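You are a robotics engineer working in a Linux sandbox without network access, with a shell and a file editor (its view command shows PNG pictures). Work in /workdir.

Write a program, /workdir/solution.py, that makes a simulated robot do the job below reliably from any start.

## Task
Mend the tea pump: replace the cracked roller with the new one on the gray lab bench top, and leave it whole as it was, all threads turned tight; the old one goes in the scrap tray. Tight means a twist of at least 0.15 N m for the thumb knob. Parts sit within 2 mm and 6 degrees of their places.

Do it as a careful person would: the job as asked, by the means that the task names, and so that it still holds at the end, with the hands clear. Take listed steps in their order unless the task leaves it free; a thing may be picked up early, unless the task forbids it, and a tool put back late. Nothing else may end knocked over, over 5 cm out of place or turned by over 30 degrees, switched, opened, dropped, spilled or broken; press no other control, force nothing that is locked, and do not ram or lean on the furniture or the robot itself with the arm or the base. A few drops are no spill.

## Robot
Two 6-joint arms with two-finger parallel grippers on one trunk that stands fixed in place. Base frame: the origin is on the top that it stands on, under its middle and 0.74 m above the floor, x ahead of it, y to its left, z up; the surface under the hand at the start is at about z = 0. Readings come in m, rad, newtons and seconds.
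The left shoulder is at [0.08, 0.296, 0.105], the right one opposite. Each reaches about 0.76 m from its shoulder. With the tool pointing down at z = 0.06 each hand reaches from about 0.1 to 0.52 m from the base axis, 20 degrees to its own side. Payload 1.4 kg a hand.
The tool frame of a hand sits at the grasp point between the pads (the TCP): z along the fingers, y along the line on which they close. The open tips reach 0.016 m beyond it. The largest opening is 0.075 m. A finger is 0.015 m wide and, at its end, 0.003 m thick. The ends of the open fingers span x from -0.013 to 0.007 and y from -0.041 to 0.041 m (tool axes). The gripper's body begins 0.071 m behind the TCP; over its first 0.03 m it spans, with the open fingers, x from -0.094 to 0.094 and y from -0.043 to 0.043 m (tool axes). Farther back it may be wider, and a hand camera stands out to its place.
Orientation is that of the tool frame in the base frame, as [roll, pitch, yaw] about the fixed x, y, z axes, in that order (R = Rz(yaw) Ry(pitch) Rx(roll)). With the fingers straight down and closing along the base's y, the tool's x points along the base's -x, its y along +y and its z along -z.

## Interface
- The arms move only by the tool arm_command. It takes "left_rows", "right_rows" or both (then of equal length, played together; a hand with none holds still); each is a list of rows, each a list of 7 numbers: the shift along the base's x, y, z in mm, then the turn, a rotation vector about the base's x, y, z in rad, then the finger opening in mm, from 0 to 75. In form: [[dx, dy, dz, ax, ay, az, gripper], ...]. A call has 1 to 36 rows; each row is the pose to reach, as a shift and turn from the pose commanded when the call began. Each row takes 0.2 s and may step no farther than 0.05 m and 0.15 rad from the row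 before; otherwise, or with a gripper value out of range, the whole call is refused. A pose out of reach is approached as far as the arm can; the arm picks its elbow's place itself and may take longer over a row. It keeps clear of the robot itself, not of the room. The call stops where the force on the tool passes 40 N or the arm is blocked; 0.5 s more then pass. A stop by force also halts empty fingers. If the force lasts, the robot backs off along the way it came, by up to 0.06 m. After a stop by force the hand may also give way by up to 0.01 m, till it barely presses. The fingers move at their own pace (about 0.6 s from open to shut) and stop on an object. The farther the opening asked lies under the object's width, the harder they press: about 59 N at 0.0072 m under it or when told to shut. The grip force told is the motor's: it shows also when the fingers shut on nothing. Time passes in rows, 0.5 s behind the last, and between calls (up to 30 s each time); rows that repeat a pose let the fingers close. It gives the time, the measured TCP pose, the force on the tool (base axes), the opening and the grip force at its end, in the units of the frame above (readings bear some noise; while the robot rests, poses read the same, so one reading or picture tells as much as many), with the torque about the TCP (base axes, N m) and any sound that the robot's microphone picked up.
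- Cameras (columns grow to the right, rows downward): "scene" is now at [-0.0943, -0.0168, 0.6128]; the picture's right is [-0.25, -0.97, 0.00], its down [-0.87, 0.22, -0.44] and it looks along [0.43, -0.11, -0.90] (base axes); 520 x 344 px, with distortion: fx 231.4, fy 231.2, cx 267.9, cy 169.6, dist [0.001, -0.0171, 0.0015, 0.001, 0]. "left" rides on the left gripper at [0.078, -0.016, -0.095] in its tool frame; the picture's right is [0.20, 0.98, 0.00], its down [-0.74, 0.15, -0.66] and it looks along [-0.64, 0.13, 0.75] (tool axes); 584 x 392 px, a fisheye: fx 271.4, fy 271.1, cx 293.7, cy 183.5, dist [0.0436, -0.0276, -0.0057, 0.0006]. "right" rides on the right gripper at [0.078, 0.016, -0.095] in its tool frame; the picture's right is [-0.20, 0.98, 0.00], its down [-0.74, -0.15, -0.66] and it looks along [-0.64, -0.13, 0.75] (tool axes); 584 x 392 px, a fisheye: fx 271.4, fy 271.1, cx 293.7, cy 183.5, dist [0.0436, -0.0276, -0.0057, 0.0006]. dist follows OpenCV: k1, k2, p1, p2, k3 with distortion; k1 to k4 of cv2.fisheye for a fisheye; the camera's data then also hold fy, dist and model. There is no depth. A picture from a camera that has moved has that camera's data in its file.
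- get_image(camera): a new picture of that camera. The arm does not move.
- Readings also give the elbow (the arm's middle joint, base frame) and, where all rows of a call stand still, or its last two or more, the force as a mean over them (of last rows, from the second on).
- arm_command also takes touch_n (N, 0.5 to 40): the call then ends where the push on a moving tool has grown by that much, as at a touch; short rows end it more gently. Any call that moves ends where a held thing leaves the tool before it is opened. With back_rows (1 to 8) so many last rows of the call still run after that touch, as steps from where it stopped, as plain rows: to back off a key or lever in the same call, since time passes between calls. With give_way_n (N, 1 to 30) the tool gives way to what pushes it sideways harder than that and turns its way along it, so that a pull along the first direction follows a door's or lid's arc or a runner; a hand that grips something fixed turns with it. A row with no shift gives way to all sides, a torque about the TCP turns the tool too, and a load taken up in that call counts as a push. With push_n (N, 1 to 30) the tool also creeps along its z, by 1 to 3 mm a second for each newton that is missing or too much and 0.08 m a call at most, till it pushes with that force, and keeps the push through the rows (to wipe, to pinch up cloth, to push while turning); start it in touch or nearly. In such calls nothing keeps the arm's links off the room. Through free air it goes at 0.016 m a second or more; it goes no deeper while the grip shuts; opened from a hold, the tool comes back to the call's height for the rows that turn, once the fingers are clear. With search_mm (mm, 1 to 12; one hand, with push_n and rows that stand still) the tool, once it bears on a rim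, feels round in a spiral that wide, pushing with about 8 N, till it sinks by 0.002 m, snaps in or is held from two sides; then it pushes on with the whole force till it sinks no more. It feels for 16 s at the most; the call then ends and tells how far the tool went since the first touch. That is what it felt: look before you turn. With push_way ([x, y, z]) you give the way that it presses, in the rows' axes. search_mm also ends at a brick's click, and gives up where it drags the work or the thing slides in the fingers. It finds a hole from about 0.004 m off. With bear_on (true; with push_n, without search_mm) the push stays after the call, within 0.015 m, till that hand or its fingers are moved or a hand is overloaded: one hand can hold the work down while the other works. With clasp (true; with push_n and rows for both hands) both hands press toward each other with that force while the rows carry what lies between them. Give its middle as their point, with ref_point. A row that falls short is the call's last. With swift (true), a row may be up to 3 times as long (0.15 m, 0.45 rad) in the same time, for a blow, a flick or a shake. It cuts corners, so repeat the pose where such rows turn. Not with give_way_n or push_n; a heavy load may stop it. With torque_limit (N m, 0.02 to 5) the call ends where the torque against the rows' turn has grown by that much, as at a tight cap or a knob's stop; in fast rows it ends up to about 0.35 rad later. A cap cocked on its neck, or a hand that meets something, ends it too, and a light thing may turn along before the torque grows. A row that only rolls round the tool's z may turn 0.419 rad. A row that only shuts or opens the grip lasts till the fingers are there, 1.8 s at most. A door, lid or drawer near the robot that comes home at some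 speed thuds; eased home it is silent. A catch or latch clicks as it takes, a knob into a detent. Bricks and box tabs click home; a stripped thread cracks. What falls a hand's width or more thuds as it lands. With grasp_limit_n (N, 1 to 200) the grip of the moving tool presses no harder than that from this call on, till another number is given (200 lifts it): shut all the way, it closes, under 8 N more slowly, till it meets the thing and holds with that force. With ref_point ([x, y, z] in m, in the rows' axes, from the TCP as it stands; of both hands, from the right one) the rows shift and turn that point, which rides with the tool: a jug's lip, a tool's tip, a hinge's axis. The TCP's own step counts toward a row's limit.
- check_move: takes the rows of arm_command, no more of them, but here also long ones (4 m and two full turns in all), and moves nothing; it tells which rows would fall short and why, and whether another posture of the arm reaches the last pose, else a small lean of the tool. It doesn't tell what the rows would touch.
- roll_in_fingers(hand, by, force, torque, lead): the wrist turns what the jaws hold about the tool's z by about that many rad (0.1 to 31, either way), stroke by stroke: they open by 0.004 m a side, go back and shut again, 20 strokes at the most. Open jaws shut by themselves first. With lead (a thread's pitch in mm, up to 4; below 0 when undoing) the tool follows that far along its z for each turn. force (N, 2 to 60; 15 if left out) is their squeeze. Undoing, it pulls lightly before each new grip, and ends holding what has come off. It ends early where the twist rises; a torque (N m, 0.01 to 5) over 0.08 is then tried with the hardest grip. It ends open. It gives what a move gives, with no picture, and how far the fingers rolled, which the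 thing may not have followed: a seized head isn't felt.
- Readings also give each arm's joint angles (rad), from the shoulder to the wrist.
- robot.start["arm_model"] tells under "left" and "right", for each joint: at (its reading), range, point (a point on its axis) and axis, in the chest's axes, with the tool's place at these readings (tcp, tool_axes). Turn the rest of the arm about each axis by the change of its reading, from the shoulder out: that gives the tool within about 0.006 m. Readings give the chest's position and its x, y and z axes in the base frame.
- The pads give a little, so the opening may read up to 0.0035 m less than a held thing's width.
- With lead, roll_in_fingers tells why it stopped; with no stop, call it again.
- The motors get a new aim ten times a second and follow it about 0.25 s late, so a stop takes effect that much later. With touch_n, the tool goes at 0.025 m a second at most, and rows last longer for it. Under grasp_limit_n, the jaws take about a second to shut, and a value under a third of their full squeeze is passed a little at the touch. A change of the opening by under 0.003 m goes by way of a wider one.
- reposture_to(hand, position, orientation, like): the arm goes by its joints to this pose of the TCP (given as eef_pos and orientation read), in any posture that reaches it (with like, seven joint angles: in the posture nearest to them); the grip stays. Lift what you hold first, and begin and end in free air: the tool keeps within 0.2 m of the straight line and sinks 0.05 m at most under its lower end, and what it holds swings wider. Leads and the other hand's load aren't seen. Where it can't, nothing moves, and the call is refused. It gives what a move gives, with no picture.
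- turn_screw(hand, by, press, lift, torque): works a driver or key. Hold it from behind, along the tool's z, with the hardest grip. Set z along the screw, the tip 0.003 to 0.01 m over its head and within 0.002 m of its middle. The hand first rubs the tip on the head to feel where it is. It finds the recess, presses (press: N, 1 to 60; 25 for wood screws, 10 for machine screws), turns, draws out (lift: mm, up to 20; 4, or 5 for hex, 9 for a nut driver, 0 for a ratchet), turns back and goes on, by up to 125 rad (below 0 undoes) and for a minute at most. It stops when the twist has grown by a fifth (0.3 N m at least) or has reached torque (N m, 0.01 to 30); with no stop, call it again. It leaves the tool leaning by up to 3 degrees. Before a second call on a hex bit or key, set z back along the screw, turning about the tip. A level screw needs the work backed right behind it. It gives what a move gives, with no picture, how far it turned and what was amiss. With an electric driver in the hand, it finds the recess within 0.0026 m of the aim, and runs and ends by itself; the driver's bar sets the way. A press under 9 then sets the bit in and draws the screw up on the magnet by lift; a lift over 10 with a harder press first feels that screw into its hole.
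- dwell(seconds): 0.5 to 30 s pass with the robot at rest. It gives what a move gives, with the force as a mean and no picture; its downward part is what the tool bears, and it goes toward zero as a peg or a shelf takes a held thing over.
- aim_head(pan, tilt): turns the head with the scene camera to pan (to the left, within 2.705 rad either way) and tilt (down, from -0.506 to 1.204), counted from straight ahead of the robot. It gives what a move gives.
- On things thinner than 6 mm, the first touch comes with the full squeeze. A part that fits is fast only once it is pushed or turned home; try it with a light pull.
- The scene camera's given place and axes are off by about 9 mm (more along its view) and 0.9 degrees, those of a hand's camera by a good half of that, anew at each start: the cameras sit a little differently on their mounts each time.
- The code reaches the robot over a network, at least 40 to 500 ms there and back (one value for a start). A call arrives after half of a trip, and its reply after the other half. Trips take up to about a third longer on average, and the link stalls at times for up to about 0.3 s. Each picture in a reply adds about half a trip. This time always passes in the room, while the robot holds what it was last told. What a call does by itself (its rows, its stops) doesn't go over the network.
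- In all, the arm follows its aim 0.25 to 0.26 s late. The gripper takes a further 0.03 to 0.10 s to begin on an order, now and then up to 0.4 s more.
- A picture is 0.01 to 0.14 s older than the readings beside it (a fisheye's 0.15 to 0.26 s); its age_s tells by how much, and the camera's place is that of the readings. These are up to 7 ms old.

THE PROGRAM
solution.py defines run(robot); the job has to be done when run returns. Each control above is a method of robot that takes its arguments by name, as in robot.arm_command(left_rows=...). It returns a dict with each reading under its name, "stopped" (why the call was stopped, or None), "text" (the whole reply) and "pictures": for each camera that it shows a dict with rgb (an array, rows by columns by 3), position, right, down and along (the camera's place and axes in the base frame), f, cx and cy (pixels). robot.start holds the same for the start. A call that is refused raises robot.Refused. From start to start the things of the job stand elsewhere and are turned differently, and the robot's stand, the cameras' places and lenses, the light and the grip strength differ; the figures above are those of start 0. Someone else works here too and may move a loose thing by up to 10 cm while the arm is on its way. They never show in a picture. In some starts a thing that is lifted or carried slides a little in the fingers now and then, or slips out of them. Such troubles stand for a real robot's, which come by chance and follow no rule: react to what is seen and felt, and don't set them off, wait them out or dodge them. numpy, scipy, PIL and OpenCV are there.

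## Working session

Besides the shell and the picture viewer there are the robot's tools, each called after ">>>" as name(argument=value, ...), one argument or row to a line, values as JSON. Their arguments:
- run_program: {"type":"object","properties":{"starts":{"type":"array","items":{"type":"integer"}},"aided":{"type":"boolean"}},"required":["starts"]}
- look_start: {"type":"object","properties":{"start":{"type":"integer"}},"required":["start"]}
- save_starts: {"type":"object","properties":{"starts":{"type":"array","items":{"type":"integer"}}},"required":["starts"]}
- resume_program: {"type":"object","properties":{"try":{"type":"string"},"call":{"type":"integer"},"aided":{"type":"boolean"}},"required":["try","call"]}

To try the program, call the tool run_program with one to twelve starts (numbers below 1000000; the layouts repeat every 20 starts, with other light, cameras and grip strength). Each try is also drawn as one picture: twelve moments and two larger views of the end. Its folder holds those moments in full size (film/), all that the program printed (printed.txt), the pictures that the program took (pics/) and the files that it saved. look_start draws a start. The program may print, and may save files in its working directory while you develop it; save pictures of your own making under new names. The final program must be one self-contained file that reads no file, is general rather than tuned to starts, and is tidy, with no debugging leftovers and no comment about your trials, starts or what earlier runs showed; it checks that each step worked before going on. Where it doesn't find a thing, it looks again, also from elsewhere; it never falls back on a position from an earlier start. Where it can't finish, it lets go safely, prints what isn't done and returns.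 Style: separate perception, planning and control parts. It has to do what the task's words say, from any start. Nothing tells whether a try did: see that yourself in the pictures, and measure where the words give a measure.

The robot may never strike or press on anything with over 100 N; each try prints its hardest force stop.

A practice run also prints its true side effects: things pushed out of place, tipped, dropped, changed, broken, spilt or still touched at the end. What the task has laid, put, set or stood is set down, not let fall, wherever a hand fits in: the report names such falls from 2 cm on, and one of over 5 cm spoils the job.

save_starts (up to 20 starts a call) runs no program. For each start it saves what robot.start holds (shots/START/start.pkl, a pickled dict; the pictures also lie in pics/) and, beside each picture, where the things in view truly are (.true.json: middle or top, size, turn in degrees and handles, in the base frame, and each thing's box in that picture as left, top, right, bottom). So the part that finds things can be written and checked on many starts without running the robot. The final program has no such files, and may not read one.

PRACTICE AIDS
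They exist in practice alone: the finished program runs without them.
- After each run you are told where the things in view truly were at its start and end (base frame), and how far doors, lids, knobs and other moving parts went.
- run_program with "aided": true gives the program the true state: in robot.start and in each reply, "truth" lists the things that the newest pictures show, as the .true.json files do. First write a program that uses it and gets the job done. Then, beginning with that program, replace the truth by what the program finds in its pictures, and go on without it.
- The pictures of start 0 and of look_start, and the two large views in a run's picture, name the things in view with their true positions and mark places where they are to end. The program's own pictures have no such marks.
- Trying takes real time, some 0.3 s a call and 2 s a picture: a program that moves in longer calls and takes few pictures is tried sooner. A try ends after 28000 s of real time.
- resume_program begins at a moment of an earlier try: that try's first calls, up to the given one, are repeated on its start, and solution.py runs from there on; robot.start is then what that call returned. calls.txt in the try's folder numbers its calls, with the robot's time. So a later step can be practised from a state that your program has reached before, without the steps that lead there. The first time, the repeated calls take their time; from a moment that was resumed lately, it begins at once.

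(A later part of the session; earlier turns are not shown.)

```bash
cd /workdir && ls -la src dev && wc -l src/*.py && cat dev/build.sh && cat src/00*.py src/10_geometry.py src/20_catalogue.py
```

```text
dev:
total 268
drwxr-xr-x  3 agent agent  4096 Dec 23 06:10 .
drwxr-xr-x 10 agent agent  4096 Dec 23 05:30 ..
drwxr-xr-x  2 agent agent  4096 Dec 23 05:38 __pycache__
-rw-r--r--  1 agent agent  1534 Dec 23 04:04 ba.py
-rw-r--r--  1 agent agent  2670 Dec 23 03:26 ba0.py
-rw-r--r--  1 agent agent  2144 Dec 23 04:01 ba2.py
-rwxr-xr-x  1 agent agent   145 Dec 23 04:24 build.sh
-rw-r--r--  1 agent agent  3530 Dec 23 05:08 devtools.py
-rw-r--r--  1 agent agent   835 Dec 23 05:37 driver_full.py
-rw-r--r--  1 agent agent  1787 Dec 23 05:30 e1.py
-rw-r--r--  1 agent agent 10745 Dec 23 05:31 e2.py
-rw-r--r--  1 agent agent  3337 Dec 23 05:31 e3.py
-rw-r--r--  1 agent agent 11600 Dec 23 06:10 e4.py
-rw-r--r--  1 agent agent   168 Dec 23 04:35 ed.py
-rw-r--r--  1 agent agent  1327 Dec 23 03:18 ex.py
-rw-r--r--  1 agent agent  1969 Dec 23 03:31 f1.py
-rw-r--r--  1 agent agent  3153 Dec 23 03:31 f2.py
-rw-r--r--  1 agent agent  1386 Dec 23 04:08 fake.py
-rw-r--r--  1 agent agent  1928 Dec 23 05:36 fake2.py
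-rw-r--r--  1 agent agent  1115 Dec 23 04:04 fp.py
-rw-r--r--  1 agent agent  1036 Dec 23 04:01 held.py
-rw-r--r--  1 agent agent  2785 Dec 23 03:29 k1.py
-rw-r--r--  1 agent agent  2375 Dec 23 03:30 k2.py
-rw-r--r--  1 agent agent  1046 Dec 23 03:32 k3.py
-rw-r--r--  1 agent agent  1367 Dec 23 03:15 kin.py
-rw-r--r--  1 agent agent 79764 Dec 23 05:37 lib.py
-rw-r--r--  1 agent agent  7338 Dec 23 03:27 m1.pkl
-rw-r--r--  1 agent agent   707 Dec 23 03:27 m1.py
-rw-r--r--  1 agent agent  7338 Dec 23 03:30 m2.pkl
-rw-r--r--  1 agent agent   740 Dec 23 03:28 m2.py
-rw-r--r--  1 agent agent   740 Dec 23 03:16 mont.py
-rw-r--r--  1 agent agent   795 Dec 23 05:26 moved.py
-rw-r--r--  1 agent agent  1283 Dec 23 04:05 rl.py
-rw-r--r--  1 agent agent  1133 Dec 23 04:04 sc.py
-rw-r--r--  1 agent agent   668 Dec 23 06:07 slides.py
-rw-r--r--  1 agent agent  1469 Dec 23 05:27 t1.py
-rw-r--r--  1 agent agent   978 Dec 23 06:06 t2.py
-rw-r--r--  1 agent agent   871 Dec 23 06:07 t3.py
-rw-r--r--  1 agent agent   360 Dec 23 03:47 truth.py
-rw-r--r--  1 agent agent  8503 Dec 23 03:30 vis0.py

src:
total 108
drwxr-xr-x  2 agent agent  4096 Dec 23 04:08 .
drwxr-xr-x 10 agent agent  4096 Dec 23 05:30 ..
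-rw-r--r--  1 agent agent 10792 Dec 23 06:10 10_geometry.py
-rw-r--r--  1 agent agent  7682 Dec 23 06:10 20_catalogue.py
-rw-r--r--  1 agent agent 13426 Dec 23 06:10 30_perception.py
-rw-r--r--  1 agent agent 10741 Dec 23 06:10 35_finding.py
-rw-r--r--  1 agent agent  7369 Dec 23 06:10 40_kinematics.py
-rw-r--r--  1 agent agent  9136 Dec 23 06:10 50_planning.py
-rw-r--r--  1 agent agent 11505 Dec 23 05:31 60_hand.py
-rw-r--r--  1 agent agent 17678 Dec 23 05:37 70_job.py
  272 src/10_geometry.py
  158 src/20_catalogue.py
  268 src/30_perception.py
  193 src/35_finding.py
  143 src/40_kinematics.py
  167 src/50_planning.py
  246 src/60_hand.py
  382 src/70_job.py
 1829 total
#!/bin/bash
# dev library = all sources with the DEV lines
cd /workdir; (echo "from devtools import DEV, save_state"; cat src/*.py) > dev/lib.py
import copy
import functools
import itertools
from dataclasses import dataclass, replace

import cv2
import numpy as np
from scipy import ndimage
from scipy.spatial.transform import Rotation


# ======================================================================================
# Geometry (mm and rad; a pose is a 4 x 4 matrix, a twist is a shift and then a turn)
# ======================================================================================

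DEG, QUARTER = np.pi / 180, np.pi / 2
UP = np.array([0.0, 0.0, 1.0])


def make_pose(position=(0, 0, 0), turn=(0, 0, 0)):
    pose = np.eye(4)
    pose[:3, :3] = cv2.Rodrigues(np.array(turn, float))[0]
    pose[:3, 3] = position
    return pose


def upright(x, y, z, yaw=0.0):
    return make_pose((x, y, z), (0, 0, yaw))


def inverse(pose):
    result = np.eye(4)
    result[:3, :3] = pose[:3, :3].T
    result[:3, 3] = -pose[:3, :3].T @ pose[:3, 3]
    return result


def apply(pose, points):
    return np.asarray(points, float) @ pose[:3, :3].T + pose[:3, 3]


def turn_vector(matrix):
    return Rotation.from_matrix(matrix).as_rotvec()


def twisted(pose, twist):
    """The pose moved by a twist given in its own axes."""
    return pose @ make_pose(twist[:3], twist[3:])


def twist_between(start, end):
    step = inverse(start) @ end
    return np.r_[step[:3, 3], turn_vector(step[:3, :3])]


def shifted(pose, shift):
    return make_pose(shift) @ pose


def raised(pose, height):
    return shifted(pose, height * UP)


def swung(pose, angle):
    """The pose turned about the vertical through its origin."""
    return upright(*pose[:3, 3], angle) @ shifted(pose, -pose[:3, 3])


def part_way(start, goal, share):
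    turn = turn_vector(start[:3, :3].T @ goal[:3, :3])
    return shifted(start @ make_pose(turn=share * turn), share * (goal - start)[:3, 3])


def between(start, goal, step, turn_step):
    """Poses along the straight way to the goal, the start left out."""
    twist = twist_between(start, goal)
    count = int(max(np.linalg.norm(twist[:3]) / step, np.linalg.norm(twist[3:]) / turn_step)) + 1
    return [part_way(start, goal, (number + 1) / count) for number in range(count)]


def yaw_of(pose):
    return np.arctan2(pose[1, 0], pose[0, 0])


def heading(yaw):
    return np.array([np.cos(yaw), np.sin(yaw), 0.0])


def wrap(angle, period=2 * np.pi):
    return (angle + period / 2) % period - period / 2


def unit(vectors):
    return vectors / np.maximum(np.linalg.norm(vectors, axis=-1, keepdims=True), 1e-12)


def tilt_of(pose):
    return np.arccos(np.clip(pose[2, 2], -1, 1))


def attitude(yaw, tilt):
    return upright(0, 0, 0, yaw) @ make_pose(turn=(tilt, 0, 0))


def squared(pose):
    """The attitude nearest to a pose in which a thing stands, lies on its side or is upside down."""
    quarters = round(tilt_of(pose) / QUARTER)
    return attitude(np.arctan2(pose[0, 2], -pose[1, 2]) if quarters == 1 else yaw_of(pose), quarters * QUARTER)


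def apart(first, second):
    """The distance between two poses, seen from above."""
    return np.linalg.norm(first[:2, 3] - second[:2, 3])


def level_grid(centre, radius, cell, height=0.0):
    """A square of points on a level plane, as rows (along y) by columns (along x) by 3."""
    steps = cell * np.arange(-int(radius / cell), int(radius / cell) + 1)
    x, y = np.meshgrid(centre[0] + steps, centre[1] + steps)
    return np.dstack([x, y, np.full_like(x, height)])


def spread(*sigmas):
    """A covariance of independent values."""
    return np.diag(np.square(np.array(sigmas, float)))


def carried(covariance, pose):
    """The covariance of a frame's twist, in the axes of a body that rides in it at this pose."""
    back = pose[:3, :3].T
    adjoint = np.block([[back, -back @ np.cross(np.eye(3), pose[:3, 3])], [np.zeros((3, 3)), back]])
    return adjoint @ covariance @ adjoint.T


# ======================================================================================
# Shapes
# ======================================================================================

class Box:
    """A block with rounded edges, aligned with the axes of its body."""

    def __init__(self, colour, low, high, bevel=0.0, traced=True):
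        self.colour, self.bevel, self.traced = colour, bevel, traced
        self.low, self.high = np.array(low, float), np.array(high, float)
        self.foot, self.top = low[2], high[2]

    def beside(self, points):
        """How far each point lies outside the solid, seen from above."""
        beyond = np.maximum(self.low[:2] - points[..., :2], points[..., :2] - self.high[:2])
        return np.linalg.norm(np.maximum(beyond, 0), axis=-1) + np.minimum(beyond.max(-1), 0)

    def corners(self):
        return np.array(list(itertools.product(*zip(self.low, self.high))))

    def distance(self, eye, rays):
        """How far each ray runs before it meets the solid."""
        rays = np.where(np.abs(rays) < 1e-9, 1e-9, rays)
        first, second = (self.low - eye) / rays, (self.high - eye) / rays
        enter, leave = np.minimum(first, second).max(1), np.maximum(first, second).min(1)
        return np.where((enter < leave) & (enter > 0), enter, np.inf)

    def outline(self, eye):
        """Points on the silhouette, their tangents and their outward normals."""
        corners = np.array([self.low + self.bevel, self.high - self.bevel])
        faces_eye = np.array([eye < corners[0], eye > corners[1]])
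        points, tangents = [], []
        for along, first, second in ((0, 1, 2), (1, 2, 0), (2, 0, 1)):
            count = int((self.high[along] - self.low[along]) / 3.3)
            for i, j in itertools.product((0, 1), repeat=2):
                if faces_eye[i, first] != faces_eye[j, second]:
                    line = np.zeros((count, 3))
                    line[:, along] = np.linspace(*corners[:, along], count + 2)[1:-1]
                    line[:, first], line[:, second] = corners[i, first], corners[j, second]
                    points.append(line)
                    tangents.append(np.tile(np.eye(3)[along], (count, 1)))
        points, tangents = np.concatenate(points), np.concatenate(tangents)
        normals = outward_normals(eye, points, tangents, points - corners.mean(0))
        return points + self.bevel * normals, tangents, normals


class Cylinder:
    """A round solid along the z axis of its body."""

    def __init__(self, colour, radius, foot, top, centre=(0, 0), bevel=0.0, traced=True):
        self.colour, self.bevel, self.traced = colour, bevel, traced
        self.radius, self.foot, self.top = radius, foot, top
        self.centre = np.array(centre, float)

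    def beside(self, points):
        return np.linalg.norm(points[..., :2] - self.centre, axis=-1) - self.radius

    def corners(self):
        return np.array([(*(self.centre + self.radius * heading(angle)[:2]), height)
                         for angle in np.arange(16) * np.pi / 8 for height in (self.foot, self.top)])

    def distance(self, eye, rays):
        offset, flat = eye[:2] - self.centre, rays[:, :2]
        square = np.maximum((flat ** 2).sum(1), 1e-12)
        middle = -(flat @ offset) / square
        chord = middle ** 2 - (offset @ offset - self.radius ** 2) / square
        half = np.sqrt(np.maximum(chord, 0))
        slope = np.where(np.abs(rays[:, 2]) < 1e-9, 1e-9, rays[:, 2])
        first, second = (self.foot - eye[2]) / slope, (self.top - eye[2]) / slope
        enter = np.maximum(middle - half, np.minimum(first, second))
        leave = np.minimum(middle + half, np.maximum(first, second))
        return np.where((chord > 0) & (enter <= leave) & (enter > 0), enter, np.inf)

    def outline(self, eye):
        radius, foot, top = self.radius - self.bevel, self.foot + self.bevel, self.top - self.bevel
        toward = eye[:2] - self.centre
        angles = np.linspace(0, 2 * np.pi, 12 + 3 * int(self.radius + 0.5), endpoint=False)
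        radial = np.c_[np.cos(angles), np.sin(angles)]
        wall_seen = radial @ toward > radius
        points, tangents = [], []
        for height, end_seen in ((top, eye[2] > top), (foot, eye[2] < foot)):
            rim = radial[wall_seen != end_seen]
            points.append(np.c_[self.centre + radius * rim, np.full(len(rim), height)])
            tangents.append(np.c_[-rim[:, 1], rim[:, 0], np.zeros(len(rim))])
        if wall_seen.any():
            heights = np.linspace(foot, top, int((self.top - self.foot) / 2.3) + 2)[1:-1]
            for side in (-1, 1):
                angle = np.arctan2(toward[1], toward[0]) + side * np.arccos(radius / np.hypot(*toward))
                spot = self.centre + radius * np.array([np.cos(angle), np.sin(angle)])
                points.append(np.c_[np.tile(spot, (len(heights), 1)), heights])
                tangents.append(np.tile(UP, (len(heights), 1)))
        points, tangents = np.concatenate(points), np.concatenate(tangents)
        normals = outward_normals(eye, points, tangents, points - np.r_[self.centre, (foot + top) / 2])
        return points + self.bevel * normals, tangents, normals


class Circle:
    """A round mark on a level face, such as the mouth of a hole. It hides nothing."""

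    traced = True

    def __init__(self, colour, radius, height, centre=(0, 0), bevel=0.0, arc=(0, 2 * np.pi), count=12):
        self.colour, self.radius, self.height, self.bevel = colour, radius, height, bevel
        self.centre, self.arc, self.count = np.array(centre, float), arc, count

    def distance(self, eye, rays):
        return np.full(len(rays), np.inf)

    def outline(self, eye):
        angles = np.linspace(*self.arc, self.count, endpoint=False)
        radial = np.c_[np.cos(angles), np.sin(angles), np.zeros(len(angles))]
        points = np.r_[self.centre, self.height] + self.radius * radial
        tangents = np.cross(UP, radial)
        normals = outward_normals(eye, points, tangents, radial)
        return points + self.bevel * normals, tangents, normals


class Ridge:
    """A straight silhouette edge, with a point of the solid that lies behind it."""

    traced = True

    def __init__(self, colour, start, end, inside, count):
        self.colour, self.count = colour, count
        self.start, self.end, self.inside = (np.array(point, float) for point in (start, end, inside))

    def distance(self, eye, rays):
        return np.full(len(rays), np.inf)

    def outline(self, eye):
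        points = np.linspace(self.start, self.end, self.count + 2)[1:-1]
        tangents = np.tile(unit(self.end - self.start), (self.count, 1))
        return points, tangents, outward_normals(eye, points, tangents, points - self.inside)


def outward_normals(eye, points, tangents, outward):
    normals = unit(np.cross(tangents, points - eye))
    return normals * np.sign((normals * outward).sum(1))[:, None]


# ======================================================================================
# The pump and the hand. The world's origin is on the bench under the pump's shaft, x runs
# toward its hose wall, y along its bridge. A part's origin is the middle of its underside.
# ======================================================================================

@dataclass(eq=False)
class Body:
    """Solids that move as one. A body is recognised by the top face of its first solid."""

    solids: list
    pose: np.ndarray = None
    name: str = ""
    period: float = 0.0  # the turn after which it looks the same; 0 if it is round

    def holes(self):
        return [solid for solid in self.solids if solid.colour == "hole"]

    def bulk(self):
        return [solid for solid in self.solids if not isinstance(solid, Circle)]

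    def clearance(self, points):
        """How far each world point is from the body."""
        local = apply(inverse(self.pose), points)
        return np.min([np.maximum(solid.beside(local), np.maximum(solid.foot - local[..., 2], local[..., 2] - solid.top))
                       for solid in self.bulk()], axis=0)

    def at(self, pose):
        return replace(self, pose=pose)


@dataclass(eq=False)
class Part(Body):
    width: float = 0.0  # between the fingers
    pinch: float = 0.0  # the height at which it is gripped
    tips: tuple = ()  # the heights of the tips of the posts over which it goes
    tumbles: tuple = ()  # the tilts at which it can rest and look otherwise than upright
    threaded: bool = False
    snaps: bool = False
    seat: np.ndarray = None  # its pose in the whole pump
    fast: bool = False  # it has been pressed or screwed home
    adrift: bool = False  # it has been handled and not been seen to stand since

    @property
    def height(self):
        return self.solids[0].top

    @property
    def gape(self):
        """The opening with which the fingers pass round it."""
        return self.width + 12

    def middle(self):
        return apply(self.pose, self.height / 2 * UP)

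    def lowest(self):
        return min(apply(self.pose, solid.corners())[:, 2].min() for solid in self.bulk())

    def tumbled(self):
        return tilt_of(self.pose) > QUARTER / 2

    def on_post(self):
        return self.seat is not None and apart(self.pose, self.seat) < 2.5 and tilt_of(self.pose) < 15 * DEG

    def put_on(self, foot, turned):
        """The pose in which, turned like that, it touches a level face and has its middle over the foot."""
        part = self.at(turned)
        return shifted(turned, np.subtract(foot, (*part.middle()[:2], part.lowest())))

    def seated_at(self, spot, height):
        return replace(self, pose=upright(*spot, height), seat=upright(*spot, height))


STUDS = [(0.0, 56.0), (0.0, -56.0)]
PINS = [(19 * np.cos(angle), 19 * np.sin(angle)) for angle in (np.pi, np.pi / 3, -np.pi / 3)]
SHAFT = (0.0, 0.0)
STUD_TIP, SHAFT_TIP, PIN_TIP = 125.0, 116.5, 97.5
ROLLER_SEAT, DISC_SEAT, COLLAR_SEAT, BRIDGE_SEAT, KNOB_SEAT = 65.0, 89.0, 97.0, 108.0, 116.0
THREAD_LENGTH, THREAD_PITCH = 5.0, 0.8
TRAY_FLOOR = 4.0

PUMP = Body([
    Box("blue", (-45.6, -67.75, 52.4), (61.9, 67.75, 60), bevel=1.25),
    Box("blue", (52.4, -43.9, 54), (62, 43.9, 82), bevel=0.4),
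    Box("wood", (-59.6, -84.7, 0), (74.7, 84.7, 12.1), bevel=1.2),
    Box("wood", (-38, -65, 10), (54, 65, 52), traced=False),
    Cylinder("blue", 43, 58, 73.5, traced=False),
    Circle("wood", 35.25, 75.15, bevel=-0.5, arc=(QUARTER, 3 * QUARTER), count=60),
    *[Cylinder("steel", 7, 58, BRIDGE_SEAT, stud, traced=False) for stud in STUDS],
    *[Cylinder("steel", 2.5, 58, STUD_TIP, stud, traced=False) for stud in STUDS],
    *[Cylinder("steel", 2.5, 58, PIN_TIP, pin, traced=False) for pin in PINS],
    Cylinder("steel", 3, 58, SHAFT_TIP, traced=False),
], np.eye(4), "pump", 2 * np.pi)

TRAY = Part([Box("yellow", (-40, -55, 0), (40, 55, 25), bevel=2.0)], None, "scrap tray", np.pi)
TRAY_SHELL = Body([Box("yellow", (-40, -55, 0), (40, 55, TRAY_FLOOR)),
                   *[Box("yellow", (x - 2, -55, 0), (x + 2, 55, 25)) for x in (-38, 38)],
                   *[Box("yellow", (-40, y - 2, 0), (40, y + 2, 25)) for y in (-53, 53)]])

MAST = Body([Cylinder("mast", 54, 0, 50), Cylinder("mast", 38, 50, 100), Cylinder("mast", 22, 100, 600)])
RESTING_HAND = Body([Box("hand", (-95, -45, -250), (100, 45, 16))])

KNOB = Part([Cylinder("black", 11.93, 3.9, 14, bevel=1.0), Cylinder("black", 7, 0, 4, traced=False),
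             Circle("bore", 2.6, 14), Circle("bore", 2.6, 0)],
            None, "thumb knob", 0.0, 24, 7.0, (STUD_TIP,), (QUARTER, np.pi), threaded=True)
BRIDGE = Part([Box("metal", (-16, -68, 0), (16, 68, 8), bevel=0.3),
               *[Circle("hole", 3.85, 8, spot) for spot in (SHAFT, *STUDS)]],
              None, "bridge", np.pi, 32, 5.0, (STUD_TIP, SHAFT_TIP))
COLLAR = Part([Cylinder("red", 11, 0, 10.5, bevel=0.5), Circle("hole", 3.4, 10.5)],
              None, "shaft collar", 0.0, 22, 6.0, (SHAFT_TIP,), (QUARTER,), snaps=True)
DISC = Part([Cylinder("yellow", 27, 0, 8, bevel=0.2), Circle("hole", 3.5, 8),
             *[Circle("hole", 3.1, 8, pin) for pin in PINS]],
            None, "rotor disc", 2 * np.pi / 3, 54, 5.3, (SHAFT_TIP, PIN_TIP))
ROLLER = Part([Cylinder("white", 9, 0, 24, bevel=0.5), Circle("hole", 3.1, 24, count=26)],
              None, "new roller", 0.0, 18, 18.5, (PIN_TIP,), (QUARTER,))
CRACKED = replace(ROLLER, solids=[Cylinder("brown", 9, 0, 24, bevel=0.5), *ROLLER.holes()], name="cracked roller")

FINGER_CORNERS = np.array([(-50.26, 2.2, -35.0), (-6.94, -0.25, 13.67), (5.62, 0.4, 16.11),
                           (6.2, 2.79, 14.63), (6.27, 7.51, -12.38), (6.15, 23.53, -50.69)])
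FINGER_PIECES = [
    np.vstack([FINGER_CORNERS[1:5], [(6.2, 0, -12.4), (-30, 1, -12.4), (-30, 7.5, -12.4)]]),
    np.vstack([FINGER_CORNERS[[0, 4, 5]], [(6.2, 0, -12.4), (-30, 1, -12.4), (6, 0, -72), (6, 26, -72), (6, 27, -55),
                                           (-80, 2, -70)]]),
]
PALM = np.array([(x, y, z) for x, z in ((8, -66), (8, -100)) for y in np.linspace(-60, 60, 7)])
TIP_REACH = 15.5
PINCH = np.array([0.0, 0.0, TIP_REACH - 4])
ROLL_AXIS = np.array([-44.0, 0.0, 0.0])
WRIST_SKIN = np.array([*itertools.product(np.linspace(-95, 30, 6), (-32, 0, 32), (-136, -200, -265)),
                       *itertools.product(np.linspace(50, 250, 11), (-32, 32), (-240,))])


def on_finger(points, sign, opening):
    """Points of one finger, in tool axes."""
    return (np.asarray(points, float) + (0, opening / 2, 0)) * (1, sign, 1)


def finger_outline(opening):
    ridges = []
    for sign in (-1, 1):
        corners, inside = on_finger(FINGER_CORNERS, sign, opening), on_finger((-3, 3, -20), sign, opening)
        for start, end, count in zip(corners, corners[1:], (24, 5, 1, 12, 20)):
            ridges.append(Ridge("black", start, end, inside, count))
    return ridges


@functools.lru_cache
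def hand_skin(opening):
    """Points all over the fingers, the gripper's body and its camera, in tool axes."""
    finger = []
    for depth in (*np.arange(TIP_REACH, -20, -3.0), *np.arange(-24, -70, -8.0)):
        back = -7 - 0.89 * (TIP_REACH - depth)
        thickness = np.interp(depth, (-70, -50.7, -12.4, TIP_REACH), (27, 23.5, 7.5, 2.8))
        finger += [(x, y, depth) for x in np.linspace(back, 6.2, 3 - int(back / 4)) for y in (0, thickness)]
    body = itertools.product(np.linspace(-94, 8, 9), np.linspace(-45, 45, 8), (-68, -100))
    camera = itertools.product(np.linspace(20, 96, 7), (-26, -9, 9, 26), (-86, -115))
    return np.vstack([on_finger(finger, -1, opening), on_finger(finger, 1, opening), list(body), list(camera)])cat: 'src/00*.py': No such file or directory
```

```bash
cd /workdir && cat src/30_perception.py
```

```text
# ======================================================================================
# Perception: pictures and the fitting of outlines
# ======================================================================================

PROFILE_STEP = 0.5
TRIAL_TWISTS = np.vstack([np.zeros(6), np.random.default_rng(0).standard_normal((3000, 6))])


def ramp(values, low, high):
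    return np.clip((values - low) / (high - low), 0, 1)


def sample(image, pixels):
    columns, rows = pixels[..., 0].astype(np.float32), pixels[..., 1].astype(np.float32)
    return cv2.remap(image.astype(np.float32, copy=False), columns, rows, cv2.INTER_LINEAR, borderMode=cv2.BORDER_REPLICATE)


class View:
    """One picture with its lens, the camera's pose and how well each pixel matches each colour."""

    def __init__(self, picture):
        self.rgb = np.asarray(picture["rgb"], np.float32)
        self.focal = np.array([picture["f"], picture.get("fy", picture["f"])])
        self.centre = np.array([picture["cx"], picture["cy"]])
        self.fisheye = picture.get("model") == "fisheye"
        self.distortion = np.array(picture.get("dist", np.zeros(5)), float)
        axes = np.array([picture["right"], picture["down"], picture["along"]]).T
        self.pose = make_pose(np.array(picture["position"]) * 1000, turn_vector(axes))
        self.usable = np.zeros(self.rgb.shape[:2], np.uint8)
        self.usable[3:-3, 3:-3] = 1
        if self.fisheye:
            rows, columns = np.indices(self.usable.shape)
            self.usable[np.hypot(columns - self.centre[0], rows - self.centre[1]) > 1.04 * self.focal[0]] = 0
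        self._classify_colours()
        self.fits, self.call = [], DEV.calls  #DEV

    def _classify_colours(self):
        """Colours are judged against the gray bench, which takes out cast and exposure."""
        logs = np.log(cv2.GaussianBlur(self.rgb, (0, 0), 0.8) + 8)
        bright = logs[::3, ::3].reshape(-1, 3)
        bright = bright[bright.max(1) < np.log(255)]
        bright = bright[bright[:, 1] > np.percentile(bright[:, 1], 90) - 0.6]
        tints = bright - bright[:, 1:2]
        cast = np.median(tints, 0)
        for _ in range(3):
            gap = np.abs(tints - cast).max(1)
            gray = gap <= max(0.05, np.percentile(gap, 20))
            cast = np.median(tints[gray], 0)
        logs = logs - cast
        self.light = logs.mean(2) - np.median(bright[gray, 1])
        self.warmth, self.redness = logs[..., 0] - logs[..., 2], logs[..., 0] - logs[..., 1]
        self.colours = {
            "blue": ramp(-self.warmth, 0.15, 0.5),
            "wood": ramp(self.warmth, 0.12, 0.35),
            "yellow": ramp(self.warmth - 1.5 * self.redness, 0.4, 0.8),
            "red": ramp(np.minimum(self.redness, 2 * self.redness - self.warmth), 0.18, 0.45),
            "black": ramp(-self.light, 0.0, 1.6) * ramp(np.abs(self.warmth), 0.45, 0.25),
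        }

    def gray(self):
        return ramp(np.abs(self.warmth), 0.3, 0.15) * ramp(np.abs(self.redness), 0.2, 0.1)

    def match(self, colour):
        """How well each pixel matches the top face of a thing of that colour."""
        if colour in ("white", "metal"):
            levels = np.clip(80 * self.light + 180, 0, 255).astype(np.uint8)
            return ramp(levels - cv2.medianBlur(levels, 61).astype(np.float32), 3, 16) * self.gray()
        if colour == "brown":
            return ramp(self.redness, 0.12, 0.22) * (1 - self.colours["yellow"]) * (1 - self.colours["red"])
        if colour == "black":
            return ramp(self.colours["black"], 0.27, 0.54)
        return self.colours[colour]

    def bare(self):
        """Which pixels look like the bare bench: gray, neither dark nor patterned."""
        rough = cv2.morphologyEx(self.light.astype(np.float32), cv2.MORPH_GRADIENT, np.ones((3, 3)))
        return (self.gray() > 0.9) & (rough < 0.11) & (np.abs(self.light + 0.2) < 0.5) & (self.usable > 0)

    def project(self, points):
        """Pixels of world points."""
        local = apply(inverse(self.pose), points)
        if self.fisheye:
            radius = np.maximum(np.hypot(local[..., 0], local[..., 1]), 1e-9)
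            flat = local[..., :2] * (self._fisheye_radius(np.arctan2(radius, local[..., 2])) / radius)[..., None]
        else:
            k1, k2, p1, p2, k3 = self.distortion
            x, y = np.moveaxis(np.clip(local[..., :2] / np.maximum(local[..., 2:], 1e-3), -1.4, 1.4), -1, 0)
            square = x * x + y * y
            gain = 1 + square * (k1 + square * (k2 + square * k3))
            flat = np.stack([x * gain + 2 * p1 * x * y + p2 * (square + 2 * x * x),
                             y * gain + 2 * p2 * x * y + p1 * (square + 2 * y * y)], -1)
        return flat * self.focal + self.centre

    def _fisheye_radius(self, angle):
        return angle * np.polyval(np.r_[self.distortion[3::-1], 1], np.minimum(angle, 1.3) ** 2)

    def sees(self, points):
        return sample(self.usable, self.project(np.atleast_2d(points))[None])[0] > 0.5

    def hide(self, points, margin):
        """Marks the convex hull of world points as hidden."""
        hull = cv2.convexHull(np.round(self.project(points)).astype(np.int32))
        cv2.fillConvexPoly(self.usable, hull, 0)
        cv2.polylines(self.usable, [hull], True, 0, 2 * margin + 1)

    def moved(self, move):
        view = copy.copy(self)
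        view.pose = move @ self.pose
        return view

    def without(self, bodies, margin=3):
        """The same view with these bodies masked out."""
        view = copy.copy(self)
        view.usable = self.usable.copy()
        for body in bodies:
            for solid in body.bulk():
                view.hide(apply(body.pose, solid.corners()), margin)
        return view

    def hide_hand(self, tool, opening):
        for sign, piece in itertools.product((-1, 1), FINGER_PIECES):
            self.hide(apply(tool, on_finger(piece, sign, opening)), 2)
        self.hide(apply(tool, PALM), 4)


@dataclass
class Edges:
    """The visible outline of a body: points in its own axes, and how they lie in the picture."""

    points: np.ndarray
    pixels: np.ndarray
    normals: np.ndarray
    colours: np.ndarray
    index: np.ndarray


@dataclass
class Fit:
    pose: np.ndarray
    covariance: np.ndarray
    matched: int = 0
    traced: int = 0
    holes: float = 0.0  # the matched share of the holes' outlines

    @property
    def support(self):
        return self.matched / max(self.traced, 1)

    @property
    def evidence(self):
        return self.matched - 1.5 * (self.traced - self.matched)


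def cast_rays(bodies, eye, rays):
    """How far each ray runs to each solid, and the solids' colours; the bench comes last."""
    hits = []
    for body in bodies:
        into = inverse(body.pose)
        hits += [solid.distance(apply(into, eye), rays @ into[:3, :3].T) for solid in body.solids]
    colours = [solid.colour for body in bodies for solid in body.solids]
    return np.array(hits + [np.full(len(rays), 1e5)]), np.array(colours + ["bench"])


def trace(view, body, others):
    """The outline points of a body that are in sight and border on another colour."""
    eye = apply(inverse(body.pose), view.pose[:3, 3])
    outlines = [(number, solid.outline(eye)) for number, solid in enumerate(body.solids) if solid.traced]
    points, tangents, outward = (np.concatenate([outline[k] for _, outline in outlines]) for k in range(3))
    owner = np.concatenate([np.full(len(outline[0]), number) for number, outline in outlines])
    depth = np.linalg.norm(points - eye, axis=1)
    keep = np.ones(len(points), bool)
    for side in (-2.0, 0.0, 2.5):
        rays = unit(points + outward * (side * depth / view.focal[0])[:, None] - eye)
        hits, colours = cast_rays((body, *others), view.pose[:3, 3], rays @ body.pose[:3, :3].T)
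        hits[owner, np.arange(len(points))] = np.inf
        keep &= hits.min(0) > depth - 1 - 1.5 * abs(side)
    behind = colours[hits.argmin(0)]
    keep &= (behind != colours[owner]) & (behind != "steel") & view.sees(apply(body.pose, points))
    pixels = view.project(apply(body.pose, points))
    along = unit(view.project(apply(body.pose, points + 0.1 * tangents)) - pixels)
    normals = np.c_[-along[:, 1], along[:, 0]]
    normals *= np.sign((normals * (view.project(apply(body.pose, points + 0.1 * outward)) - pixels)).sum(1))[:, None]
    return Edges(points[keep], pixels[keep], normals[keep], colours[owner][keep], np.nonzero(keep)[0])


def edge_profiles(view, edges, steps):
    """Across each outline point: the picture's gradient, and how much it looks like that edge."""
    pixels = edges.pixels[:, None] + steps[None, :, None] * edges.normals[:, None]
    along = edges.normals[:, None, ::-1] * (1, -1)
    rgb = sum(sample(view.rgb, pixels + side * along) for side in (-1, 0, 1)) / 3
    slope = ndimage.gaussian_filter1d(rgb, 0.7 / PROFILE_STEP, axis=1, order=1) / PROFILE_STEP
    gradient = np.linalg.norm(slope, axis=2)
    score = gradient / (gradient + 3 + 0.06 * rgb.mean(2))
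    for colour in set(edges.colours) & set(view.colours):
        rows = edges.colours == colour
        match = sample(view.colours[colour], pixels[rows])
        fall = -ndimage.gaussian_filter1d(match, 1.5 / PROFILE_STEP, axis=1, order=1) / PROFILE_STEP
        score[rows] *= ramp(fall, 0.01, 0.1)
    return gradient, score * sample(view.usable, pixels)


def edge_jacobian(view, pose, edges):
    """Pixels that each outline point moves outward for a unit of each twist of the body."""
    columns = []
    for twist in np.diag([0.01] * 3 + [1e-4] * 3):
        moved = view.project(apply(twisted(pose, twist), edges.points))
        columns.append(((moved - edges.pixels) * edges.normals).sum(1) / twist.sum())
    return np.array(columns).T


def best_trial(score, jacobian, covariance, reach):
    """Of many twists drawn from the covariance, the one that puts most outline points on edges."""
    trials = TRIAL_TWISTS @ np.linalg.cholesky(covariance).T
    trials *= min(1.3, reach / 2.5 / np.std(trials[:200] @ jacobian.T))
    smooth = ndimage.gaussian_filter1d(score, reach / 12 / PROFILE_STEP, axis=1)
    smooth[:, [0, -1]] = 0
    places = np.clip(np.round((trials @ jacobian.T + reach) / PROFILE_STEP).astype(int), 0, score.shape[1] - 1)
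    return trials[smooth[np.arange(len(jacobian)), places].sum(1).argmax()]


def fit_outline(view, body, covariance, others=(), reaches=(12, 5, 4), start=None):
    """Moves a body, within the covariance of its twist, till its outline lies on the picture's edges."""
    prior = np.linalg.inv(covariance)
    result = Fit(body.pose if start is None else start, covariance)
    for reach in reaches:
        edges = trace(view, body.at(result.pose), others)
        if len(edges.points) < 8:
            return Fit(body.pose, covariance)
        steps = np.arange(-reach, reach + 0.01, PROFILE_STEP)
        gradient, score = edge_profiles(view, edges, steps)
        jacobian = edge_jacobian(view, result.pose, edges)
        twist = best_trial(score, jacobian, covariance, reach) if reach > 8 else np.zeros(6)
        left, middle, right = gradient[:, :-2], gradient[:, 1:-1], gradient[:, 2:]
        peaks = score[:, 1:-1] * ((middle >= right) & (middle > left))
        places = steps[1:-1] + PROFILE_STEP * np.clip(
            0.5 * (left - right) / np.minimum(left - 2 * middle + right, -1e-6), -1, 1)
        rows, pull = np.arange(len(jacobian)), prior @ twist_between(result.pose, body.pose)
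        for width in np.geomspace(reach / 4, max(reach / 12, 0.7), 6):
            gaps = (places - (jacobian @ twist)[:, None]) / width
            chosen = (peaks * np.exp(-gaps ** 2 / 4.5)).argmax(1)
            weights = peaks[rows, chosen] / (1 + gaps[rows, chosen] ** 2) ** 2
            information = (jacobian.T * weights) @ jacobian + prior
            twist = np.linalg.solve(information, (jacobian.T * weights) @ places[rows, chosen] + pull)
        matched, holes = weights > 0.15, edges.colours == "hole"
        result = Fit(twisted(result.pose, twist), np.linalg.inv(information), int(matched.sum()), len(rows),
                     matched[holes].sum() / max(holes.sum(), 1))
        result.debug = (edges, weights, places[rows, chosen] - jacobian @ twist, peaks[rows, chosen])  #DEV
    DEV.fit(view, body, result)  #DEV
    return result


def match_colours(view, bodies, covariance, scales=(1.0, 0.35, 0.12)):
    """A rough search: the move of the bodies that best lays their colours on the picture's, and its score."""
    eye, move = view.pose[:3, 3], np.eye(4)
    for scale in scales:
        rays = unit(level_grid(move[:3, 3], 120, 7.0, 70).reshape(-1, 3) - eye)
        hits, colours = cast_rays([body.at(move @ body.pose) for body in bodies], eye, rays)
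        points, colours = apply(inverse(move), eye + rays * hits.min(0)[:, None]), colours[hits.argmin(0)]
        trials = np.array([twisted(move, twist) for twist in scale * TRIAL_TWISTS[:1200] @ np.linalg.cholesky(covariance).T])
        scores = []
        for colour in (name for name in view.colours if (colours == name).sum() >= 6):
            moved = points[colours == colour] @ trials[:, :3, :3].transpose(0, 2, 1) + trials[:, None, :3, 3]
            scores.append(sample(view.match(colour) * view.usable, view.project(moved)).mean(1))
        scores = np.mean(scores, axis=0)
        move = trials[scores.argmax()]
    return move, scores.max()
```

```bash
cd /workdir && cat src/35_finding.py
```

```text
# ======================================================================================
# Perception: finding things on the bench
# ======================================================================================

CELL = 2.0
FLAT = spread(4, 4, 1.2, 0.3 * DEG, 0.3 * DEG, 7 * DEG)
ASKEW = spread(4, 4, 5, 10 * DEG, 10 * DEG, 7 * DEG)
ON_POST = spread(0.4, 0.4, 2, DEG, DEG, 2 * DEG)


def likely_poses(view, body, centre, radius, count):
    """Upright poses near a place at which the top face has its colour and its holes, the best first."""
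    face = body.solids[0]
    cells = level_grid(centre, radius + 60, CELL, centre[2] + face.top)
    pixels = view.project(cells)
    seen = sample(view.usable, pixels)
    match, light = sample(view.match(face.colour), pixels) * seen, sample(view.light, pixels)
    ring = np.abs(np.linalg.norm(level_grid((0, 0), 6, CELL), axis=2) - 6) < 0.5
    pits = ramp(cv2.erode(light, ring.astype(np.uint8)) - light, 0, 0.2) * seen
    pits = cv2.GaussianBlur(cv2.dilate(pits, np.ones((3, 3))), (0, 0), 0.6)

    yaws = np.arange(0, max(body.period, DEG), (3 if body.holes() else 10) * DEG)
    best, best_yaw = np.zeros(seen.shape), np.zeros(seen.shape)
    for yaw in yaws:
        outside = face.beside(apply(upright(0, 0, 0, -yaw), level_grid((0, 0), 110, CELL)))
        inner, outer = outside < -1, (outside > 3) & (outside < 11)
        score = cv2.filter2D(match, -1, inner / inner.sum() - outer / outer.sum())
        offsets = [apply(upright(0, 0, 0, yaw), (*hole.centre, 0))[1::-1] / CELL for hole in body.holes()]
        if offsets:
            score += 0.7 * np.min([ndimage.shift(pits, -np.round(offset), order=0) for offset in offsets], axis=0)
        best, best_yaw = np.maximum(best, score), np.where(score > best, yaw, best_yaw)

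    best[np.linalg.norm(cells[..., :2] - np.asarray(centre)[:2], axis=2) > radius] = 0
    poses = []
    while len(poses) < count and best.max() > 0.15:
        peak = np.unravel_index(best.argmax(), best.shape)
        poses.append(upright(*cells[peak][:2], centre[2], best_yaw[peak]))
        DEV.scores = DEV.scores + [best.max()] if len(poses) > 1 else [best.max()]  #DEV
        best[np.linalg.norm(cells - cells[peak], axis=2) < 20] = 0
    return poses


def refine(view, part, others, freedom):
    """Fits a part that is about where it is thought to be. The freedom is that of its middle, in the world's axes."""
    covariance = carried(freedom, shifted(part.pose, -part.middle()))
    fit = fit_outline(view, part, covariance, others, (10, 4, 3))
    if part.period and isinstance(part.solids[0], Cylinder) and fit.support > 0.4 and fit.holes < 0.6:
        turned = [part.at(fit.pose @ upright(0, 0, 0, yaw)) for yaw in np.linspace(-0.5, 0.5, 15) * part.period]
        fit = max((fit_outline(view, guess, covariance, others, (6, 3)) for guess in turned), key=lambda trial: trial.matched)
    if fit.support > 0.4:  #DEV
        DEV.say('refine', part.name, fit.matched, fit.traced, fit.holes, part.at(fit.pose).middle(), yaw_of(fit.pose) / DEG, tilt_of(fit.pose) / DEG, DEV.true(part))  #DEV
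    return fit


def floor_under(points, bodies):
    """The height of the highest upward face at each point's place."""
    return np.max([np.where(solid.beside(apply(inverse(body.pose), points)) < 0, body.pose[2, 3] + solid.top, 0)
                   for body in bodies for solid in body.bulk()], axis=0)


def fit_resting(view, part, others):
    """Fits a part as resting flat on what is under it or, if it is adrift and that is clearly better, askew."""
    foot = (*part.middle()[:2], floor_under(part.middle(), others) if part.adrift else 0.0)
    flat = refine(view, part.at(part.put_on(foot, squared(part.pose))), others, FLAT)
    if not part.adrift or flat.support > 0.85:
        return flat
    askew = refine(view, part, others, ASKEW)
    return askew if askew.support > max(0.6, flat.support + 0.12) else flat


def resting_poses(view, part, glimpse, others):
    """All the poses in which a part may rest to appear in a view where it was glimpsed."""
    if not part.adrift:
        return [glimpse]
    eye = view.pose[:3, 3] - part.height * UP
    ray = glimpse[:3, 3] - eye
    feet = eye + np.outer(np.arange(0, STUD_TIP, 0.5) - eye[2], ray / ray[2])
    turns = [glimpse] + [attitude(yaw, tilt) for tilt in part.tumbles
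                         for yaw in np.arange(12 if tilt == QUARTER else 1) * 30 * DEG]
    return [part.put_on(foot, turned) for foot in feet[np.abs(floor_under(feet, others) - feet[:, 2]) < 0.25]
            for turned in turns]


def find_pump(view, bodies):
    """The pose of the robot's base in the world, from a view that is placed in the base frame; or None."""
    for guess in likely_poses(view, PUMP, (280, 0, 0), 330, 15):
        base = make_pose(-guess[:3, 3])
        for _ in range(2):
            move, score = match_colours(view.moved(base), bodies, spread(14, 14, 0.1, 1e-4, 1e-4, 15 * DEG))
            base = inverse(move) @ base
        DEV.say('pump', score)  #DEV
        if score > 0.72:
            fit = fit_outline(view.moved(base), PUMP, spread(3, 3, 0.1, 1e-4, 1e-4, 3 * DEG), bodies[1:], (4, 3))
            return inverse(fit.pose) @ base
    return None


def sight_pump(view, covariance, others):
    """Fits the pump in a hand's view, first by its colours if it may lie far from where it is expected."""
    if np.trace(covariance[3:, 3:]) < DEG ** 2:
        return fit_outline(view, PUMP, covariance, others, (10, 5, 4))
    start, _ = match_colours(view, [PUMP, *others], covariance)
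    return fit_outline(view, PUMP, covariance, others, (20, 10, 5, 4), start)


def brownness(view, roller, others):
    """How much of what is in sight of a roller's top is brown; None if too little is in sight."""
    points = apply(roller.pose, [6 * heading(angle) + roller.height * UP for angle in np.arange(24) * 15 * DEG])
    eye = view.pose[:3, 3]
    hits, _ = cast_rays(others, eye, unit(points - eye))
    points = points[view.sees(points) & (hits.min(0) > np.linalg.norm(points - eye, axis=1))]
    return sample(view.match("wood"), view.project(points)[None]).mean() if len(points) >= 8 else None


class Workplace:
    """What is known of the bench: where the things of the job are, and where else it is bare."""

    CELL, RADIUS = 4.0, 560.0

    def __init__(self):
        self.knobs = [KNOB.seated_at(stud, KNOB_SEAT) for stud in STUDS]
        self.bridge = BRIDGE.seated_at(SHAFT, BRIDGE_SEAT)
        self.collar = COLLAR.seated_at(SHAFT, COLLAR_SEAT)
        self.disc = DISC.seated_at(SHAFT, DISC_SEAT)
        self.rollers = [ROLLER.seated_at(pin, ROLLER_SEAT) for pin in PINS]
        self.new_roller, self.tray = replace(ROLLER), replace(TRAY)
        self.cells = level_grid((0, 0), self.RADIUS, self.CELL)
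        self.bare = np.zeros(self.cells.shape[:2], bool)
        self.known = np.zeros_like(self.bare)
        self.depth = self.clutter = np.zeros(self.bare.shape)  # how far inside other things, and how high these may be

    def bodies(self, *left_out):
        every = (PUMP, *self.knobs, self.bridge, self.collar, self.disc, *self.rollers, self.new_roller, self.tray)
        return [TRAY_SHELL.at(body.pose) if body is self.tray else body
                for body in every if body.pose is not None and body not in left_out]

    def in_tray(self, part):
        return self.tray.clearance(part.middle()) < -6

    def glimpses(self, view, part, centre, radius):
        """Places round a centre where a view shows something like a part, and where no other thing was before."""
        others = self.bodies(part)
        if part.adrift:
            others = [body for body in others if isinstance(body, Part) and body.solids[0].colour == part.solids[0].colour]
        poses = likely_poses(view.without(others, 1), part, centre, radius, 12)
        return [pose for pose in poses if self.look_up(self.depth, pose[:3, 3]) < 10 - part.solids[0].beside(np.zeros(3))][:5]

    def search(self, view, part, centre, radius):
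        """The pose of a part that a view shows within some way of a place, or None."""
        others, glimpses, fits = self.bodies(part), self.glimpses(view, part, (*centre[:2], 0), radius), []
        if part.adrift and np.linalg.norm(centre[:2]) < radius:
            glimpses += self.glimpses(view, part, (0, 0, DISC_SEAT), 90)
            fits = [refine(view, part.at(raised(part.seat, lift)), others, ON_POST)
                    for lift in np.arange(0, part.tips[0] - part.seat[2, 3] + 3, 4.5)]
        fits += [fit_resting(view, part.at(pose), others)
                 for glimpse in glimpses for pose in resting_poses(view, part, glimpse, others)]
        best = max(fits, key=lambda fit: fit.evidence, default=None)
        return best.pose if best and best.evidence > 10 else None

    def follow(self, view, part):
        """The pose of a part that should be where it was last seen but may have been moved, or None."""
        fit = fit_resting(view, part, self.bodies(part))
        elsewhere = None if fit.support > 0.75 else self.search(view, part, part.middle(), 130)
        return fit.pose if elsewhere is None and fit.support > 0.45 else elsewhere

    def map_bench(self, view):
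        """Adds the bare bench in a view. Unknown things are taken to be tall if they are large."""
        pixels = view.project(self.cells)
        brush = np.linalg.norm(level_grid((0, 0), 14, self.CELL), axis=2) < 14
        patches = ndimage.binary_opening(sample(view.bare(), pixels) > 0.5, brush)
        self.bare |= ndimage.binary_propagation(self.distance_to(~patches) > 40, mask=patches)
        self.known |= sample(view.usable - view.without(self.bodies(), 5).usable, pixels) > 0.5
        self.depth = self.distance_to(self.bare | self.known)
        large = self.distance_to(self.depth > 45) < 65
        self.clutter = np.minimum(np.where(large, 175 + 1.2 * self.depth, 3 * self.depth), 250) * ~self.known

    def burial(self, points):
        """How deep the deepest of some points comes into the clutter, with a margin."""
        return (self.look_up(self.clutter, points) + 25 - np.maximum(points[:, 2], 25)).clip(0, 200).max()

    def distance_to(self, cells):
        return self.CELL * ndimage.distance_transform_edt(~cells)

    def look_up(self, grid, points):
        indices = np.round((points[..., :2] + self.RADIUS) / self.CELL).astype(int).clip(0, len(grid) - 1)
        return grid[indices[..., 1], indices[..., 0]]

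    def room(self, *left_out):
        """For each cell, the distance to the nearest thing on the bench."""
        room = self.distance_to(~self.bare)
        return np.min([room] + [body.clearance(self.cells + 4 * UP) for body in self.bodies(*left_out)], axis=0)
```

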